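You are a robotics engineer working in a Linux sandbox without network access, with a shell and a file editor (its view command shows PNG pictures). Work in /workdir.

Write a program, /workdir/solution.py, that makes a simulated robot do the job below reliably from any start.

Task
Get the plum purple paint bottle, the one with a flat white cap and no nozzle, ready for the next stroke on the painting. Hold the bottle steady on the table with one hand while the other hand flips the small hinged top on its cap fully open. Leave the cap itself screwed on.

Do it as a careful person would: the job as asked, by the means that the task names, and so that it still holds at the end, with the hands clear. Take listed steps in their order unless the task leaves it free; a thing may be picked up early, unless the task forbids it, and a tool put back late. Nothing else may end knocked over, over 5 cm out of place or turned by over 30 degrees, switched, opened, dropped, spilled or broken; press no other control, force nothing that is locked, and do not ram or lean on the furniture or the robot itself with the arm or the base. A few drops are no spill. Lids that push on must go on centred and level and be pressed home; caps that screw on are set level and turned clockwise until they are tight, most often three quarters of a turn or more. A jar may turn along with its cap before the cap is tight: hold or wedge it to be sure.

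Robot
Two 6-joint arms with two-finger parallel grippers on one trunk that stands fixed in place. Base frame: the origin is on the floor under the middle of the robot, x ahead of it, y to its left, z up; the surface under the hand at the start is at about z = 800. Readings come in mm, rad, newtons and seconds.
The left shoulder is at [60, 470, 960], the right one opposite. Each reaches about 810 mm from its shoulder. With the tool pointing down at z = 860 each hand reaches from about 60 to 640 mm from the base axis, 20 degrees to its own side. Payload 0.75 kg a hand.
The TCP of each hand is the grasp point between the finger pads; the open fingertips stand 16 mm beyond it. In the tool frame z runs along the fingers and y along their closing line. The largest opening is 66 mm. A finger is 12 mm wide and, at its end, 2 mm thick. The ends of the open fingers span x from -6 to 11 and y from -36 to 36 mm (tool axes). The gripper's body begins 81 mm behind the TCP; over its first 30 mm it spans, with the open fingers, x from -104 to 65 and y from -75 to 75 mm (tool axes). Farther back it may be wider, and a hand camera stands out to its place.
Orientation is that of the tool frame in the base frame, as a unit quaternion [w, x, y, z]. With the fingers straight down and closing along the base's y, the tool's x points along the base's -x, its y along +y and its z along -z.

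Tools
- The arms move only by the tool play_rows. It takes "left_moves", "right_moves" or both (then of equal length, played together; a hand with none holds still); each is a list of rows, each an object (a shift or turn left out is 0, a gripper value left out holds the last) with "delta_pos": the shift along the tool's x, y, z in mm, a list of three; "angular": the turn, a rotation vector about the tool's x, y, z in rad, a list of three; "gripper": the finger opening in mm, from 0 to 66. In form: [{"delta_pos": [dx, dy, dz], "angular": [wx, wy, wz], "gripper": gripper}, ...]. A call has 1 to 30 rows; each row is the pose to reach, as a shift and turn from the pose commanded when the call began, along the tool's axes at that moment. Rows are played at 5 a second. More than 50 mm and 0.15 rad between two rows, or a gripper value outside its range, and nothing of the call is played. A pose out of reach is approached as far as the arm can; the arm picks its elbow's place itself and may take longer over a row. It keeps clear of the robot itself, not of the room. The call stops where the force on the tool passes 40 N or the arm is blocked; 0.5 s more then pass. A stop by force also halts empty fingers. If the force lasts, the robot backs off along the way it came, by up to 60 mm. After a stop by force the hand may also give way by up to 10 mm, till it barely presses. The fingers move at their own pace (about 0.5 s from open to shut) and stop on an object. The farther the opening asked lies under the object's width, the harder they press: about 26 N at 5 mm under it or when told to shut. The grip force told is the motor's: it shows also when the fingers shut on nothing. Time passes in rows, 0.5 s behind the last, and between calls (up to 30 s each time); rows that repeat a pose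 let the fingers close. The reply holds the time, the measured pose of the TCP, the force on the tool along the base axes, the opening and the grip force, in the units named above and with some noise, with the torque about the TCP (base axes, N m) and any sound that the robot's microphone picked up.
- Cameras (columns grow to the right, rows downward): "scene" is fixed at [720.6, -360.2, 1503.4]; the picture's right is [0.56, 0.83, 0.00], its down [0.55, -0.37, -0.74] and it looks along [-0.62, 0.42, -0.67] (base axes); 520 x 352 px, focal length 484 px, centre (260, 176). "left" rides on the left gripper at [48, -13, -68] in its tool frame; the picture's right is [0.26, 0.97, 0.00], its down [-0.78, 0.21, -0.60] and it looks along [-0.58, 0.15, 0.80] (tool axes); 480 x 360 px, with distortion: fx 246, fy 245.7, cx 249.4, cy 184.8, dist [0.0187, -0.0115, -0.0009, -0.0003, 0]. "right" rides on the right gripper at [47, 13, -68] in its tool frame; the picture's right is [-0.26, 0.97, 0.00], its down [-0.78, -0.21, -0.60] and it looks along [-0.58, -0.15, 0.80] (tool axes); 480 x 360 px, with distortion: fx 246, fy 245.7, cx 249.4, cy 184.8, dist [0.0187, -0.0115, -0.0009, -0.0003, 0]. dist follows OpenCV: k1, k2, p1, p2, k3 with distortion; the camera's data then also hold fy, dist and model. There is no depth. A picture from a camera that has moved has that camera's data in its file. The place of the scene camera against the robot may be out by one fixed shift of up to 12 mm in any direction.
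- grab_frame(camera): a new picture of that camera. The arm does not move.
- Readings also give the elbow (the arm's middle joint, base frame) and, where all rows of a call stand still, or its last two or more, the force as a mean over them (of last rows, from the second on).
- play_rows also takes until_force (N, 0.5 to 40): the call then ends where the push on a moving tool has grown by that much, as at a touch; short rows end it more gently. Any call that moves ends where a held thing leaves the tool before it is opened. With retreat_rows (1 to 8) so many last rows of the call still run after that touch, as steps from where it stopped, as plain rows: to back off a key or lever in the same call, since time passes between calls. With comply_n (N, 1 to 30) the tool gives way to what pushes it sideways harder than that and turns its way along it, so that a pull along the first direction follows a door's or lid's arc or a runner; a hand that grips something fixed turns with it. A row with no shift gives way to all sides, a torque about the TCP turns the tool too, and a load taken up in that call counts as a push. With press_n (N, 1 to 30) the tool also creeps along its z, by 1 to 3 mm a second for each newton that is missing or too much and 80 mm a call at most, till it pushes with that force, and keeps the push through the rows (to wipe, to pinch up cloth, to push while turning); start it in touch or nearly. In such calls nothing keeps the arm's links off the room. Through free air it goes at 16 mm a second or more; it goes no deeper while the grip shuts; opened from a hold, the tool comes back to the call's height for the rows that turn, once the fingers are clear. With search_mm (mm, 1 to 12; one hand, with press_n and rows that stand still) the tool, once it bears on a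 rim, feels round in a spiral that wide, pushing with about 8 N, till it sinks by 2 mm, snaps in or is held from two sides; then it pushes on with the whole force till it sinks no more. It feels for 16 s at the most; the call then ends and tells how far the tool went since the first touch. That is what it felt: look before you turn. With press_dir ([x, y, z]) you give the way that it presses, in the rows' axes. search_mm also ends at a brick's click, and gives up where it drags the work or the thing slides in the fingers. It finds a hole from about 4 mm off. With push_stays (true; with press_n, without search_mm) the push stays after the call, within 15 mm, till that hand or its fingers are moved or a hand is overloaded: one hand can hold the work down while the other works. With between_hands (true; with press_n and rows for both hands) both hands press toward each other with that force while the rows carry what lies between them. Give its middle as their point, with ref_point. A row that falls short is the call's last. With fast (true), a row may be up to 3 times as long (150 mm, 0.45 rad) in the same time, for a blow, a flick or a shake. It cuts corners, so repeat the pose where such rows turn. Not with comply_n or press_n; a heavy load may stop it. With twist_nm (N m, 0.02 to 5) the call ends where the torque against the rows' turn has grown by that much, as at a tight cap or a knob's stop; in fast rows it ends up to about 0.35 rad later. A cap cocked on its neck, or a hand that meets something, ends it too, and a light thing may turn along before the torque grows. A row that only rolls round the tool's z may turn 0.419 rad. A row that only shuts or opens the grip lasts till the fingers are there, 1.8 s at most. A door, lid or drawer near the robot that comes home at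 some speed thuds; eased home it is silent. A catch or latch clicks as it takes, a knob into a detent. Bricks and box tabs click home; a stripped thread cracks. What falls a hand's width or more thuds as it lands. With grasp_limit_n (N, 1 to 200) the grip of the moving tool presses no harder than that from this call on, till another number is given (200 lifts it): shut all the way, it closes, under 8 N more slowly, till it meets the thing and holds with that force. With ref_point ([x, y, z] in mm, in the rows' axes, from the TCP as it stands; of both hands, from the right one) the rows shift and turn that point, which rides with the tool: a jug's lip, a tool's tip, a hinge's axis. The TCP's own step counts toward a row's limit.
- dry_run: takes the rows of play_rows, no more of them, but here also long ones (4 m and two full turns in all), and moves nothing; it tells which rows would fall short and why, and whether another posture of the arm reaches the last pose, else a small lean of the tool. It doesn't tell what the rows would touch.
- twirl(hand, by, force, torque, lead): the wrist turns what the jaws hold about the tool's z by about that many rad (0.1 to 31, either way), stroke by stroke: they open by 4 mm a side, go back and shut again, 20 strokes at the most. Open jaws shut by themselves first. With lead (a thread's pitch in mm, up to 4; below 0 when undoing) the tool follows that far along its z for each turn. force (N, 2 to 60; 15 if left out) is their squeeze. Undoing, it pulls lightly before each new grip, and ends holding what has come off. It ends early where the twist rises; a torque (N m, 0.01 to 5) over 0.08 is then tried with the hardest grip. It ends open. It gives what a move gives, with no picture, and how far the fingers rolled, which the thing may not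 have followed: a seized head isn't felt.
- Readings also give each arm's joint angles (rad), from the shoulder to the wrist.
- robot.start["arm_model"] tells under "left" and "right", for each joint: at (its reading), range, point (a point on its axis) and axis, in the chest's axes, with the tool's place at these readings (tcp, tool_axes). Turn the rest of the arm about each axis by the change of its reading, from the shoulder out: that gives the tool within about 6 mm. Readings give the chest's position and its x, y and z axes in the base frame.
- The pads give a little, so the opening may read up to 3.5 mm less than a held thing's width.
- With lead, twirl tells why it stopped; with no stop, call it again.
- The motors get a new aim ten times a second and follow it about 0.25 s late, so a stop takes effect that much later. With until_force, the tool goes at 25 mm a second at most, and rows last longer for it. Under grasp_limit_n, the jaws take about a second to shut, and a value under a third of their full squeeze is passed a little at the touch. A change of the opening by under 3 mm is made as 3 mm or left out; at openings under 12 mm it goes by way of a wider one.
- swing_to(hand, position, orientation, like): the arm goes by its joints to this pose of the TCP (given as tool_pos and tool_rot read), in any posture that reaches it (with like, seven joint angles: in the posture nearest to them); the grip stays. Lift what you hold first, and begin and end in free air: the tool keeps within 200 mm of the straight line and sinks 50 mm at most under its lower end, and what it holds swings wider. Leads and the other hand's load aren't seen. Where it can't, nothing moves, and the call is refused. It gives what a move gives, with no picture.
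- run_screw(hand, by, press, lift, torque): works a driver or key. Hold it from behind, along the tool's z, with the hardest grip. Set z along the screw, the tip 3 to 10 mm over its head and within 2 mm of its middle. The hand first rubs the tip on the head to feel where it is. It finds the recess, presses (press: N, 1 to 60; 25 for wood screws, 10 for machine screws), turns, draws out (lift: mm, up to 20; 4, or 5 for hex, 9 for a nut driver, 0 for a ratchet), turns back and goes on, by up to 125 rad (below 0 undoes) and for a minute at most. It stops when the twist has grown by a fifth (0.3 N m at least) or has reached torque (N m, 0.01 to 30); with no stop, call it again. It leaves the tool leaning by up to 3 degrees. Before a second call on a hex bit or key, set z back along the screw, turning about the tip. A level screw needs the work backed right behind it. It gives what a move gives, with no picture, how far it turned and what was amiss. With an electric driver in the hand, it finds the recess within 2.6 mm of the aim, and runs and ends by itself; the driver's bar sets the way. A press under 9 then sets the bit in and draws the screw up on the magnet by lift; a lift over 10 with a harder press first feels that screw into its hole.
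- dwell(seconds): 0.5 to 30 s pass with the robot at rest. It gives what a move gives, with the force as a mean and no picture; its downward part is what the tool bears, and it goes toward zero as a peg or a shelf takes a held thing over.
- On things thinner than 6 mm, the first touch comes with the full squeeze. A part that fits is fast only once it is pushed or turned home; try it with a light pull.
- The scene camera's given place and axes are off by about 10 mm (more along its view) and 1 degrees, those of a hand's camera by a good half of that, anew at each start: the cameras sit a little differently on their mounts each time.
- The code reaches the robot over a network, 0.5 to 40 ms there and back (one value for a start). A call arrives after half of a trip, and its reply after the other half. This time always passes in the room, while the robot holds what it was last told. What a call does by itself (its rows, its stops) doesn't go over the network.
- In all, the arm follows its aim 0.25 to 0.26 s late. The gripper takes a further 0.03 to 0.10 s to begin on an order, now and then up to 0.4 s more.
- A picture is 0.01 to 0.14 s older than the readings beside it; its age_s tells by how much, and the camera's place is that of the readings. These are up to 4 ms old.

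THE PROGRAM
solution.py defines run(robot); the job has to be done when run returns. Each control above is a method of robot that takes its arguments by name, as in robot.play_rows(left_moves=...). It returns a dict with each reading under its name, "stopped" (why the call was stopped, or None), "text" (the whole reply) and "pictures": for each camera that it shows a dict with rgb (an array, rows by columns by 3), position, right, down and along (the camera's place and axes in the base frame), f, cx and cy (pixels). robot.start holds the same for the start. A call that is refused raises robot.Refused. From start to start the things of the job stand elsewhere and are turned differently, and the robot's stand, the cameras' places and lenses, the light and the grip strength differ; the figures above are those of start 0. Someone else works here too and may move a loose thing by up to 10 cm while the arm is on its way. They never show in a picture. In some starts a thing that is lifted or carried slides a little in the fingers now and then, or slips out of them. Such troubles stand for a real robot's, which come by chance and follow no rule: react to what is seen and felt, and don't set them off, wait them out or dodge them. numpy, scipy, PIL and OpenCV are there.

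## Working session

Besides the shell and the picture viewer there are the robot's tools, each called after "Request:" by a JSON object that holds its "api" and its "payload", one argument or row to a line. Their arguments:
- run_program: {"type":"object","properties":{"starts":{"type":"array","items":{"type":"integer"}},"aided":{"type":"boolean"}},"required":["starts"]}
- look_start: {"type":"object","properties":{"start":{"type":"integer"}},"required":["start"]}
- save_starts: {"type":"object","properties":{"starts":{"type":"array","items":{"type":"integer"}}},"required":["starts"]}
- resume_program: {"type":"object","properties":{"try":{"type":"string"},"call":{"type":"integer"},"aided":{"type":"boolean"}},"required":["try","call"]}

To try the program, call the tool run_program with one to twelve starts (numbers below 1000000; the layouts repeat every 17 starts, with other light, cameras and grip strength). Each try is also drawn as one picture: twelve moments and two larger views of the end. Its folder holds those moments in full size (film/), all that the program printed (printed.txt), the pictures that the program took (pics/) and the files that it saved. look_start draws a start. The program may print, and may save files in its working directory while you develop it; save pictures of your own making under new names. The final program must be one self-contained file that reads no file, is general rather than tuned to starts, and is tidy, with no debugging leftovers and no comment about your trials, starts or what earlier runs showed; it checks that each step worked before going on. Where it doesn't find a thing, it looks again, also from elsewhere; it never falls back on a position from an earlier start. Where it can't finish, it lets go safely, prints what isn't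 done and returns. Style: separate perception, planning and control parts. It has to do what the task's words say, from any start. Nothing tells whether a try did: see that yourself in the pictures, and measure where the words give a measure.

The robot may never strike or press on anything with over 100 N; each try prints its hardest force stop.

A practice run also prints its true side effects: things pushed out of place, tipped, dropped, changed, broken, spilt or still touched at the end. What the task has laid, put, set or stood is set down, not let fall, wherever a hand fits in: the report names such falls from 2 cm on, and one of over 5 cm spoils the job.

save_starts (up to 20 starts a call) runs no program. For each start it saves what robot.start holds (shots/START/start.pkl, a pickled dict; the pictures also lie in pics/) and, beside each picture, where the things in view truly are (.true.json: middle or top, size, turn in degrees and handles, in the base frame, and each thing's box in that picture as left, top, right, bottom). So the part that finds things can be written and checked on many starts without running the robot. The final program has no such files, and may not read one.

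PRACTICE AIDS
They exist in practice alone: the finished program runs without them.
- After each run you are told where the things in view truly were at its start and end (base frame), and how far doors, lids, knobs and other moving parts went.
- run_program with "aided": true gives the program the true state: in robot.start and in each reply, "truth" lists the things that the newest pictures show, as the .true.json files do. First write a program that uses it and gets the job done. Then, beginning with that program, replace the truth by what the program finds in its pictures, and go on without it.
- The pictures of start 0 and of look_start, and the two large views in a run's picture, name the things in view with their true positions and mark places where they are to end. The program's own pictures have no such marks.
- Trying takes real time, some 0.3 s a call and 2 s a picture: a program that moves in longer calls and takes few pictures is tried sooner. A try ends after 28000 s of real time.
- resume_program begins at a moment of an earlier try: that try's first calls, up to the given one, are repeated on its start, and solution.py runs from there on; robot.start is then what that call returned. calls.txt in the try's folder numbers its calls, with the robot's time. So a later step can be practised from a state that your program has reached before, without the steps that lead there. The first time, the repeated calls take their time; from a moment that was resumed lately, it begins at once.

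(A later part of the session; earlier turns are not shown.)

```bash
cd /workdir && cat src/p3_plan.py src/p4_control.py dev/dbg.py dev/e4.py dev/build.sh dev/load.py dev/lm.py
```

```text
# ======================================================================================
# Planning
# ======================================================================================

# Balls (x, y, z, radius) that cover the open gripper, in the tool frame.
HAND_BALLS = np.array([
    [2, -35, 8, 8], [2, 35, 8, 8], [0, -41, -12, 13], [0, 41, -12, 13], [0, -47, -38, 21], [0, 47, -38, 21],
    [0, -48, -68, 26], [0, 48, -68, 26], [0, -48, -105, 38], [0, 48, -105, 38], [0, 0, -110, 40],
    [-74, 0, -100, 38], [42, 0, -90, 28], [0, 0, -155, 45], [0, 0, -200, 45]], float)
SIDE = {"left": 1.0, "right": -1.0}
HOLD_Z = 895.0
HOLD_PITCH = 15.0
NAIL_Z = 958.0


def other(hand):
    return HANDS[1 - HANDS.index(hand)]


def arm_balls(kin, q):
    """Balls that cover the hand and the forearm, in the base frame."""
    tcp, axes, points, _ = kin.chain(q)
    hand = np.c_[tcp + HAND_BALLS[:, :3] @ axes.T, HAND_BALLS[:, 3]]
    return np.vstack([hand, np.c_[np.linspace(points[5], points[3], 7)[1:], np.full(6, 38.0)]])


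def gap_between(a, b):
    return float((np.linalg.norm(a[:, None, :3] - b[None, :, :3], axis=2) - a[:, None, 3] - b[None, :, 3]).min())


def posture(kin, position, axes):
    """The most relaxed joint angles for a pose and how awkward they are; None if out of reach."""
    best = None
    for q in kin.solutions(position, axes, margin=0.1):
        strain = (8.0 * max(0.0, 0.9 - q[3]) ** 2 + 12.0 * max(0.0, 0.45 - abs(q[5])) ** 2
                  + 0.5 * max(0.0, abs(q[4]) - 2.2) + 0.5 * max(0.0, abs(q[6]) - 2.6) + 0.02 * abs(q[4]))
        if q[3] > 0.4 and (best is None or strain < best[1]):
            best = q, strain
    return best


def flip_axes(hand, heading):
    """Level fingers, one above the other, with the camera above the lower one."""
    return tool_axes(heading, 0.0, -90.0 * SIDE[hand])


def nail_point(hand, axes, tab):
    """The spot on the rim of the lower finger's face that leads towards the cap (tool frame)."""
    towards = axes.T @ -level_dir(tab)
    skew = np.degrees(np.arctan2(towards[0], towards[2]))
    x = np.interp(skew, [-85, -65, -25, 0, 25, 65, 85], [-5.2, -3.4, -3.1, 1.7, 6.5, 6.8, 8.2])
    z = np.interp(abs(skew), [55, 65, 85], [16.0, 15.0, 10.0])
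    return np.array([x, SIDE[hand] * OPEN_GAP / 2, z])


def flip_position(hand, axes, tab, nail):
    """The TCP that puts the lower finger's leading spot at `nail`."""
    return nail - axes @ nail_point(hand, axes, tab)


def plan_job(kins, spot, tab, flippers=HANDS, hold_heading=None):
    """Choose who flips and the headings from which the two hands come: (flipper, its heading, holder's)."""
    base, out, best = np.r_[spot[:2], 0.0], level_dir(tab), None
    for hand in flippers:
        kin, mate = kins[hand], kins[other(hand)]
        holds = []
        headings = heading_of(base - mate.shoulder) + np.arange(-50, 51, 10.0)
        for heading in headings if hold_heading is None else [hold_heading]:
            found = posture(mate, base + UP * HOLD_Z, tool_axes(heading, HOLD_PITCH, 0.0))
            if found:
                swerve = wrap(heading - heading_of(base - mate.shoulder))
                holds.append((heading, arm_balls(mate, found[0]), 0.5 * found[1] + (swerve / 60.0) ** 2))
        for swerve in np.arange(-70, 71, 5.0):
            heading = heading_of(base - kin.shoulder) + swerve
            skew, axes = abs(wrap(tab + 180.0 - heading)), flip_axes(hand, heading)
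            nails = [base + out * r + UP * z for r, z in ((35, NAIL_Z), (15, NAIL_Z), (15, 995), (-35, 985))]
            found = [posture(kin, flip_position(hand, axes, tab, nail), axes) for nail in nails]
            if skew > 110.0 or not all(found):
                continue
            cost = (skew / 65.0) ** 4 + (skew / 90.0) ** 2 + (swerve / 60.0) ** 2 + max(f[1] for f in found)
            balls = np.vstack([arm_balls(kin, f[0]) for f in found])
            for held, held_balls, held_cost in holds:
                room = gap_between(balls, held_balls)
                total = cost + held_cost + (max(0.0, 35.0 - room) / 20.0) ** 2
                if room > 8.0 and (best is None or total < best[0]):
                    best = total, hand, heading, held, room, skew
    return best


def plan_top_view(kin, spot, height=150.0):
    """Joint angles that put the hand's camera straight over the cap, as nearly as the arm can."""
    base, best = np.r_[spot[:2], 0.0], None
    radial = heading_of(base - kin.shoulder)
    for pitch in (55.0, 47.0, 40.0, 33.0, 26.0, 20.0):
        for roll in (-160.0, 160.0):
            for short in (0.0, 15.0, 30.0, 50.0, 80.0):
                axes = tool_axes(radial, pitch, roll)
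                position = base + UP * (970.0 + height) - level_dir(radial) * short - axes @ [47.0, 0.0, -68.0]
                found = posture(kin, position, axes)
                if found:
                    cost = found[1] + (short / 15.0) ** 2 + ((pitch - 50.0) / 20.0) ** 2 + 0.1 * (roll * kin.axes[0, 2] < 0)
                    if best is None or cost < best[0]:
                        best = cost, found[0], pitch, short
    return best


# ======================================================================================
# Control
# ======================================================================================

class Arm:
    """Moves one arm, leading each joint by the lag that its friction and weight cause."""

    LAG_BACK = np.array([-3.0, -38.0, 0.0, -12.0, -4.0, -9.0, -4.0]) / 1000
    LAG_FORTH = np.array([3.0, -5.0, 0.0, 1.0, 4.0, 8.0, 4.0]) / 1000
    STILL = np.array([0.7, 0.7, 1.0, 0.9, 4.0, 2.0, 6.0]) / 1000

    def __init__(self, link, hand):
        start = link.robot.start
        self.link, self.hand = link, hand
        self.kin = Kinematics(start["arm_model"][hand], np.array(start["chest position"]), start["chest axes"])
        self.lag = np.array([self.LAG_BACK, self.LAG_FORTH])
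        self.aim = None

    def read(self, name):
        return np.array(self.link.state[f"{self.hand}_{name}"], float)

    @property
    def joints(self):
        return self.kin.inverse(*self.pose, self.read("joint angles"))

    @property
    def pose(self):
        return self.read("tool_pos"), matrix_of(self.read("tool_rot"))

    def swing(self, joints):
        """Go by the joints through free air."""
        aim = np.clip(joints + self.lag.mean(axis=0), *self.kin.limits.T)
        position, axes = self.kin.forward(aim)
        self.link.call("swing_to", hand=self.hand, position=position.tolist(),
                       orientation=quaternion_of(axes), like=aim.tolist())
        self.aim = aim

    def play(self, aims, gap=None, **options):
        """Play a list of joint aims as one call; tells why it stopped, if it did."""
        origin, axes = self.kin.forward(self.aim)
        rows = []
        for aim in aims:
            position, tool = self.kin.forward(aim)
            rows.append({"delta_pos": (axes.T @ (position - origin)).tolist(),
                         "angular": rotvec_of(axes.T @ tool).tolist()})
            if gap is not None:
                rows[-1]["gripper"] = float(gap)
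        reply = self.link.call("play_rows", **{f"{self.hand}_moves": rows}, **options)
        self.aim = np.array(aims[-1])
        return reply["stopped"]

    def move(self, position, axes, step=25.0, learn=True, **options):
        """Take the TCP along a straight line to a pose."""
        start, tool = self.pose
        swivel = rotvec_of(tool.T @ axes)
        count = int(max(np.linalg.norm(position - start) / step, np.linalg.norm(swivel) / 0.07)) + 1
        begin = at = self.joints
        aim, aims, way = self.aim.copy(), [], np.zeros(7, int)
        for share in np.arange(1, count + 1) / count:
            q = self.kin.inverse(start + share * (position - start), tool @ turn(share * swivel), at)
            moving = np.abs(q - at) > self.STILL
            way = np.where(moving, q > at, way)
            aim = np.where(moving, q + self.lag[way, np.arange(7)], aim)
            at = np.where(moving, q, at)
            aims.append(np.clip(aim, *self.kin.limits.T))
        aims = self.spaced(aims)
        for first in range(0, len(aims), 30):
            stopped = self.play(aims[first:first + 30], **options)
            if stopped:
                return stopped
        if learn:
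            now = self.joints
            for j in np.flatnonzero(np.abs(at - begin) > 3 * self.STILL):
                self.lag[way[j], j] += 0.5 * np.clip(self.aim[j] - now[j] - self.lag[way[j], j], -0.015, 0.015)
        return None

    def spaced(self, aims):
        """Put in rows wherever a step would be too long for the robot."""
        rows, last = [], self.aim
        for aim in aims:
            (p0, r0), (p1, r1) = self.kin.forward(last), self.kin.forward(aim)
            count = int(max(np.linalg.norm(p1 - p0) / 45.0, np.linalg.norm(rotvec_of(r0.T @ r1)) / 0.13)) + 1
            rows += [last + (aim - last) * k / count for k in range(1, count + 1)]
            last = aim
        return rows

    def settle(self, position, axes, within=1.5, tries=3, step=25.0):
        """Move to a pose and correct what is left over."""
        for _ in range(tries):
            stopped = self.move(position, axes, step)
            if stopped or np.linalg.norm(self.pose[0] - position) < within:
                return stopped
        return None

    def grip(self, gap, rows=2, **options):
        return self.play([self.aim] * rows, gap, **options)


class Link:
    """The robot and its latest readings."""

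    def __init__(self, robot):
        self.robot = robot
        self.state = robot.start

    def call(self, name, **arguments):
        reply = getattr(self.robot, name)(**arguments)
        if "left_tool_pos" in reply:
            self.state = reply
        return reply

    def picture(self, camera):
        return self.call("grab_frame", camera=camera)["pictures"][camera]


import pickle
np.set_printoptions(precision=1,suppress=True,linewidth=220)
LOG=[];NOTES=[]
_call=Link.call
def _logged(self,name,**a):
    r=_call(self,name,**a); LOG.append((name,a,r)); return r
Link.call=_logged
def note(*a): NOTES.append(f'{len(LOG)} '+' '.join(str(np.round(x,2)) if isinstance(x,(float,np.floating)) else str(x) for x in a))
def savelog(robot):
    pickle.dump((robot.start,LOG),open('log.pkl','wb')); open('notes.txt','w').write('\n'.join(NOTES)+'\n')
def truth(r,name):
    t=[t for t in r.get('truth',[]) if t['name']==name]
    return t[0] if t else None
def rep(a,tag='',target=None):
    r=a.link.state;h=a.hand
    extra=[l for l in r['text'].split('\n') if not l.startswith(('left','right','chest','clock'))]
    note(tag,h[0],np.array(r[h+'_tool_pos']),'err',None if target is None else a.pose[0]-target,'F',r[h+'_ft_force'],'gap',r[h+'_finger_gap'],r[h+'_grip_force'],'lag',((a.aim-a.joints)*1000).round().astype(int),r['stopped'] or '',extra or '')
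def tr():
    r=LOG[-1][2];lid=truth(r,'plum flip top');b=truth(r,'plum paint bottle');c=truth(r,'plum bottle cap')
    note('   TRUE lid',lid and lid['now'],b and (b['centre'],b['yaw'],b['tilt']),c and (c['centre'],c['yaw']))
def run(robot):
    link=Link(robot);arms={h:Arm(link,h) for h in HANDS};eyes={h:HandEye(h) for h in HANDS}
    for h in HANDS: eyes[h].calibrate(robot.start['pictures'][h],66)
    def look(h,guess,spread=30,shut=True):
        pic=link.picture(h);v=View(eyes[h].in_base(pic),eyes[h].finger_mask(pic,float(arms[h].read('finger_gap'))))
        b=fit_bottle(v,guess,spread,shut);note('see',h,b.top,np.degrees(b.axis[:2]),b.cap_share,b.body_share);tr();return b
    try:
        lid=truth(robot.start,'plum flip top'); c=np.array(lid['centre']);tab=heading_of(np.array(lid['handles'][0])-c)
        base=np.r_[c[:2],0]
        _,f,fa,ha,_,_=plan_job({h:a.kin for h,a in arms.items()},c,tab)
        F,H=arms[f],arms[other(f)]
        note(f,fa,ha,tab)
        Rh=tool_axes(ha,HOLD_PITCH,0)
        H.swing(posture(H.kin,base+UP*1050-level_dir(ha)*170,Rh)[0])
        F.swing(plan_top_view(F.kin,c)[1])
        b=Bottle(c+UP*3)
        for back in (130,65):
            p=b.at(HOLD_Z-800)-level_dir(ha)*back
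            H.settle(p,Rh,2,2);rep(H,'hold',p)
            b=look(H.hand,b)
        z=Rh[:,2];y=unit(np.cross(b.axis,z));Rh=np.column_stack([np.cross(y,z),y,z])
        for back in (50,25,-2):
            p=b.at(HOLD_Z-800)-level_dir(ha)*back
            H.settle(p,Rh,1.5,3,12);rep(H,'hold',p)
        look(H.hand,b)
        H.grip(0,6,grasp_limit_n=20);rep(H,'grip')
        link.picture(H.hand);tr()
        J=H.kin.jacobian(H.joints)/1000
        for k in (1,2):
            H.play([H.aim+J.T@[0,0,-5]/np.array([80,160,1,200,20,60,20])]*2);rep(H,'press')
            link.picture('scene');tr()
        b=look(f,Bottle(c+UP*3))
        Rf=flip_axes(f,fa);out=level_dir(tab)
        p=flip_position(f,Rf,tab,b.top+out*20+UP*50)-level_dir(fa)*50
        F.swing(posture(F.kin,p,Rf)[0]);rep(F,'swing',p)
        p=flip_position(f,Rf,tab,b.top+out*20+UP*0)-level_dir(fa)*50
        F.settle(p,Rf,3,2);rep(F,'pre',p);b=look(f,b)
        for r,back in ((24,12),(22,0)):
            p=flip_position(f,Rf,tab,b.at(NAIL_Z-800)+out*r)-level_dir(fa)*back
            F.settle(p,Rf,1.5,3);rep(F,'pre',p);b=look(f,b,8)
        def nail(b):
            p,R=F.pose;d=p+R@nail_point(f,Rf,tab)-b.top;return np.array([d@out,d@np.cross(UP,out),d[2]])
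        note('nail',nail(b))
        p=flip_position(f,Rf,tab,b.at(NAIL_Z-800)+out*12)
        F.move(p,Rf,4,learn=False);rep(F,'in',p);b2=look(f,b,8);note('nail',nail(b2))
        for dz in (6,12,18,24,32,40,50):
            goal=F.kin.inverse(p+UP*dz,Rf,F.joints);way=(goal>F.kin.inverse(p+UP*(dz-5),Rf,F.joints)).astype(int)
            F.play(F.spaced([goal+F.lag[way,np.arange(7)]]));rep(F,'up',p+UP*dz);rep(H,'  holder');note('nail',nail(b));link.picture(f);tr()
        link.picture('scene')
    finally:
        savelog(robot)
cd /workdir; cat src/p1_base.py src/p2_see.py src/p3_plan.py src/p4_control.py dev/dbg.py $1 > solution.py
for f in ['p1_base','p2_see','p3_plan']: exec(open(f'/workdir/src/{f}.py').read())
import pickle,json,time,glob,sys
np.set_printoptions(precision=1,suppress=True,linewidth=220)
def truth(r,name):
    t=[t for t in r.get('truth',[]) if t['name']==name]
    return t[0] if t else None
def pics(d):
    st,log=pickle.load(open(d+'/log.pkl','rb'))[:2];state=st;out=[]
    for i,(n,a,r) in enumerate(log,1):
        if 'left_tool_pos' in r: state=r
        if n=='grab_frame':
            c=a['camera'];out.append((i,c,r['pictures'][c],state.get(c+'_finger_gap'),r))
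    return st,out
def draw(view,b,lid_shut=True,size=300,half=None,label='',extra=None):
    cam=view.camera;pts,ways,cap=b.outline(cam,lid_shut);u=cam.project(b.place(pts))
    c=cam.project(b.at(150));half=half or int(np.clip(45*cam.focal[0]/np.linalg.norm(b.top-cam.position),30,150));s=size/(2*half)
    M=np.array([[s,0,size/2-s*c[0]],[0,s,size/2-s*c[1]]])
    im=cv2.warpAffine(np.ascontiguousarray(cam.picture['rgb'][...,::-1]),M,(size,size),flags=cv2.INTER_CUBIC)
    im=(255*(im/255.)**0.8).astype('uint8')
    for p,k,v in zip(u,cap,view.shows(u)):
        if v: cv2.circle(im,tuple((16*(M@np.r_[p,1])).astype(int)),12,(0,0,255) if k else (0,255,0),-1,cv2.LINE_AA,4)
    if extra is not None:
        for p in cam.project(extra): cv2.circle(im,tuple((16*(M@np.r_[p,1])).astype(int)),12,(255,128,0),-1,cv2.LINE_AA,4)
    cv2.putText(im,label,(3,13),0,0.45,(0,255,255),1);return im
def sheet(L,cols,out='dev/m.png'):
    L=list(L)
    while len(L)%cols: L.append(L[0]*0)
    cv2.imwrite(out,np.vstack([np.hstack(L[i:i+cols]) for i in range(0,len(L),cols)]))
"""montage from logs: lm.py cols scale calls(comma or all) rundirs..."""
import sys,cv2,numpy as np,pickle,os
cols=int(sys.argv[1]);sc=float(sys.argv[2]);calls=sys.argv[3]
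L=[]
for d in sys.argv[4:]:
    st,log=pickle.load(open(d+'/log.pkl','rb'))
    for i,(n,a,r) in enumerate(log,1):
        if n=='grab_frame' and (calls=='all' or calls==a['camera'] or (calls=='hand' and a['camera']!='scene') or str(i) in calls.split(',')):
            im=cv2.resize(np.ascontiguousarray(r['pictures'][a['camera']]['rgb'][...,::-1]),None,fx=sc,fy=sc,interpolation=cv2.INTER_CUBIC if sc>1 else cv2.INTER_AREA)
            cv2.putText(im,f"{d.split('start')[-1]} #{i} {a['camera']}",(4,14),0,0.5,(0,255,255),1); L.append(im)
H=max(i.shape[0] for i in L);W=max(i.shape[1] for i in L)
L=[cv2.copyMakeBorder(i,0,H-i.shape[0],0,W-i.shape[1],0) for i in L]
while len(L)%cols: L.append(L[0]*0)
cv2.imwrite('dev/m.png',np.vstack([np.hstack(L[i:i+cols]) for i in range(0,len(L),cols)]))
```

```bash
cd /workdir && cat runs/006_start0/notes.txt | cut -c1-260 && python dev/lm.py 4 0.8 all runs/006_start0 && cat shots/0/pics/*scene*.true.json 2>/dev/null | head -80; ls shots/0 shots/0/*
```

```text
0 right 46.93 -65.17 -141.84
4 hold l [380.  49. 894.] err [-0.4  0.  -1. ] F [-7.7, 9.9, 5.6] gap 66.0 0.0 lag [  2  -3   0 -16  -2   3   0]  
5 see left [422.  -72.8 969.8] [-5.  4.] 0.98 0.74
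5    TRUE lid -0.0 ([435.0, -69.0, 880.0], -51.0, 0) ([435.0, -69.0, 956.0], -51.0)
6 hold l [402.  -18.7 895.6] err [0.8 0.4 0.3] F [-7.4, 11.6, 4.7] gap 66.0 0.0 lag [  3   0   0 -15   2  -3  -1]  
7 see left [425.7 -74.9 969.7] [-3.   0.2] 0.99 0.8
7    TRUE lid -0.0 ([435.0, -69.0, 880.0], -51.0, 0) ([435.0, -69.0, 956.0], -51.0)
8 hold l [409.3 -29.4 893.7] err [ 0.7  0.4 -1.1] F [-8.6, 11.3, 6.1] gap 66.0 0.1 lag [  5  -1   0 -13   3  -6  -8]  
11 hold l [418.6 -52.9 892.4] err [-0.5 -0.4 -2.4] F [7.2, -6.8, -5.9] gap 66.0 0.1 lag [  2 -44   0   3   3 -10  -2]  
14 hold l [430.7 -77.4 891.2] err [ 0.3 -0.4 -3.6] F [6.0, -8.5, -6.0] gap 66.0 0.1 lag [  2 -53   0  12   3 -13  -3]  
15 see left [427.8 -75.9 971.1] [-2.4 -1.2] 0.2 0.84
15    TRUE lid -0.0 ([435.0, -69.0, 880.0], -51.0, 0) ([435.0, -69.0, 956.0], -51.0)
16 grip l [430.2 -77.5 892. ] err None F [7.2, -7.7, -1.6] gap 52.0 18.2 lag [  3 -53   0  11  10  -7  -4]  
17    TRUE lid -0.0 ([433.0, -70.0, 881.0], -51.0, 0) ([433.0, -70.0, 957.0], -51.0)
18 press l [430.1 -76.9 891.6] err None F [8.8, -8.3, 0.0] gap 52.0 18.0 lag [  2 -30   0  18  -7   4  -1]  
19    TRUE lid -0.0 ([433.0, -69.0, 880.0], -51.0, 0) ([433.0, -69.0, 957.0], -51.0)
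20 press l [428.2 -75.5 892. ] err None F [9.8, -14.5, 6.5] gap 52.0 18.1 lag [ 3 -2  0 19 -1 19 -2]  
21    TRUE lid -0.0 ([431.0, -67.0, 881.0], -51.0, 1) ([430.0, -66.0, 957.0], -51.0)
22 see right [428.  -64.3 968.8] [ 0.8 -1.7] 0.88 0.7
22    TRUE lid -0.0 ([431.0, -67.0, 881.0], -51.0, 1) ([430.0, -66.0, 957.0], -51.0)
23 swing r [ 369.7 -122.9 1048. ] err [ 2.4  2.  -3.8] F [10.7, 10.5, -4.8] gap 66.0 0.0 lag [ -1 -36   0   3  -7  -3   2]  
25 pre r [ 366.6 -124.1 1001.5] err [-0.7  0.8 -0.3] F [-1.2, 1.7, 7.6] gap 66.0 0.1 lag [-3 -4  0  2  1 -8 -3]  
26 see right [424.2 -62.9 972. ] [ 0.9 -0.4] 0.99 0.44
26    TRUE lid -0.0 ([431.0, -67.0, 881.0], -51.0, 1) ([430.0, -66.0, 957.0], -51.0)
28 pre r [386.8 -97.7 992.1] err [ 0.8  0.4 -0.9] F [-6.6, -10.5, 2.4] gap 66.0 0.2 lag [  8   1   0 -12  12  -5  -8]  
29 see right [425.2 -63.3 971.5] [ 0.6 -0.6] 0.98 0.43
29    TRUE lid -0.0 ([431.0, -67.0, 881.0], -51.0, 1) ([430.0, -66.0, 957.0], -51.0)
31 pre r [398.1 -88.7 991.9] err [ 1.3 -0.2 -0.6] F [-7.3, -7.4, 4.5] gap 66.0 0.0 lag [ -3  -1   0 -12  -7 -13  -4]  
32 see right [425.4 -63.2 971.2] [ 0.5 -0.7] 0.99 0.45
32    TRUE lid -0.0 ([431.0, -67.0, 881.0], -51.0, 1) ([430.0, -66.0, 957.0], -51.0)
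32 nail [ 21.4   0.8 -12.3]
33 in r [403.6 -82.5 990.4] err [-1.3 -0.3 -1.8] F [-10.3, -9.6, 4.8] gap 65.8 0.1 lag [ -6   3   0 -19  -4  -2   7]  
34 see right [426.9 -62.1 971.7] [1.4 0. ] 0.99 0.41
34    TRUE lid -0.0 ([431.0, -66.0, 881.0], -51.0, 1) ([431.0, -64.0, 957.0], -51.0)
34 nail [ 15.4  -0.7 -14.4]
35 up r [404.2 -83.2 996.9] err [-0.7 -1.  -1.3] F [0.9, 1.3, -12.7] gap 66.0 0.0 lag [ -8 -35   0 -19  -6  -1   2]  
35   holder l [428.4 -74.1 891.7] err None F [4.7, -5.1, 8.0] gap 52.0 17.5 lag [  5   1   0  15   7  16 -11]  
35 nail [13.5  0.2 -7.4]
36    TRUE lid -0.0 ([431.0, -66.0, 881.0], -52.0, 1) ([431.0, -64.0, 957.0], -52.0)
37 up r [ 403.9  -83.  1002.7] err [-1.  -0.8 -1.5] F [0.4, -1.3, -13.5] gap 66.0 0.0 lag [  2 -35   0 -19  -4  -1   0]  
37   holder l [428.2 -74.2 891.6] err None F [2.8, -3.0, 7.5] gap 52.0 17.9 lag [  5   1   0  15   6  16 -10]  
37 nail [13.6 -0.2 -1.6]
38    TRUE lid 1.6 ([431.0, -66.0, 881.0], -52.0, 1) ([431.0, -64.0, 957.0], -52.0)
39 up r [ 403.4  -82.2 1010. ] err [-1.5 -0.  -0.2] F [0.4, -1.5, -11.3] gap 66.0 0.1 lag [  1 -35   0 -18  -2   2  -1]  
39   holder l [428.1 -74.2 891.5] err None F [3.4, -3.5, 7.7] gap 52.0 17.5 lag [ 4  1  0 15  2 14 -6]  
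39 nail [13.3 -1.2  5.8]
40    TRUE lid 15.6 ([431.0, -66.0, 881.0], -52.0, 1) ([430.0, -64.0, 957.0], -52.0)
41 up r [ 402.9  -82.  1016.2] err [-2.   0.2  0. ] F [-1.3, -0.3, -11.8] gap 66.0 0.0 lag [  2 -34   0 -19   3   4  -4]  
41   holder l [428.  -74.2 891.5] err None F [4.8, -3.9, 7.0] gap 52.0 17.6 lag [ 4  1  0 14  2 15 -5]  
41 nail [13.6 -1.7 12. ]
42    TRUE lid 23.8 ([431.0, -66.0, 881.0], -52.0, 1) ([430.0, -65.0, 957.0], -52.0)
43 up r [ 403.5  -80.8 1023.7] err [-1.4  1.4 -0.5] F [-0.2, -1.9, -10.2] gap 66.0 0.0 lag [  1 -39   0 -14   1   4  -3]  
43   holder l [428.  -74.2 891.5] err None F [4.3, -3.1, 7.8] gap 52.0 17.5 lag [ 4  1  0 14  2 15 -5]  
43 nail [12.4 -2.3 19.5]
44    TRUE lid 23.8 ([431.0, -66.0, 881.0], -52.0, 1) ([430.0, -65.0, 957.0], -52.0)
45 up r [ 403.5  -80.7 1032.5] err [-1.4  1.5  0.3] F [0.9, -2.2, -11.1] gap 66.0 0.0 lag [  0 -37   0 -13   1   1  -2]  
45   holder l [427.9 -74.1 891.6] err None F [4.1, -2.7, 7.8] gap 52.0 18.2 lag [ 4  2  0 14  1 15 -5]  
45 nail [12.3 -2.3 28.3]
46    TRUE lid 23.8 ([431.0, -66.0, 881.0], -52.0, 1) ([430.0, -65.0, 957.0], -52.0)
47 up r [ 403.5  -79.9 1041.3] err [-1.4  2.3 -0.9] F [2.0, -1.5, -11.2] gap 66.0 0.1 lag [ -1 -41   0 -12  -2   4   0]  
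47   holder l [427.9 -74.1 891.6] err None F [3.1, -4.0, 7.7] gap 52.0 17.7 lag [ 4  2  0 14  1 15 -5]  
47 nail [11.8 -3.  37.1]
48    TRUE lid 23.8 ([431.0, -66.0, 881.0], -52.0, 1) ([430.0, -65.0, 957.0], -52.0)
{"time_s": 0.0, "things": [{"name": "plum paint bottle", "centre": [435.0, -69.0, 880.0], "size": [56.0, 56.0, 160.0], "yaw": -51.0, "tilt": 0, "foot_top_z": [800.0, 960.0], "box": [292, 268, 337, 348]}, {"name": "plum flip top", "centre": [435.0, -69.0, 967.0], "handles": [[421.0, -80.0, 968.0]], "moves": "turns", "axis": [-0.63, 0.77, 0.0], "pivot": [447.0, -59.0, 964.0], "now": -0.0, "shut_open": [0.0, 130.0], "box": [304, 257, 330, 279]}, {"name": "plum bottle cap", "centre": [435.0, -69.0, 956.0], "size": [31.0, 31.0, 14.0], "yaw": -51.0, "tilt": 0, "foot_top_z": [949.0, 963.0], "box": [306, 271, 330, 285]}]}shots/0/start.pkl

shots/0:
pics
start.pkl

shots/0/pics:
000_left.json
000_left.png
000_left.true.json
000_right.json
000_right.png
000_right.true.json
000_scene.json
000_scene.png
000_scene.true.json
```

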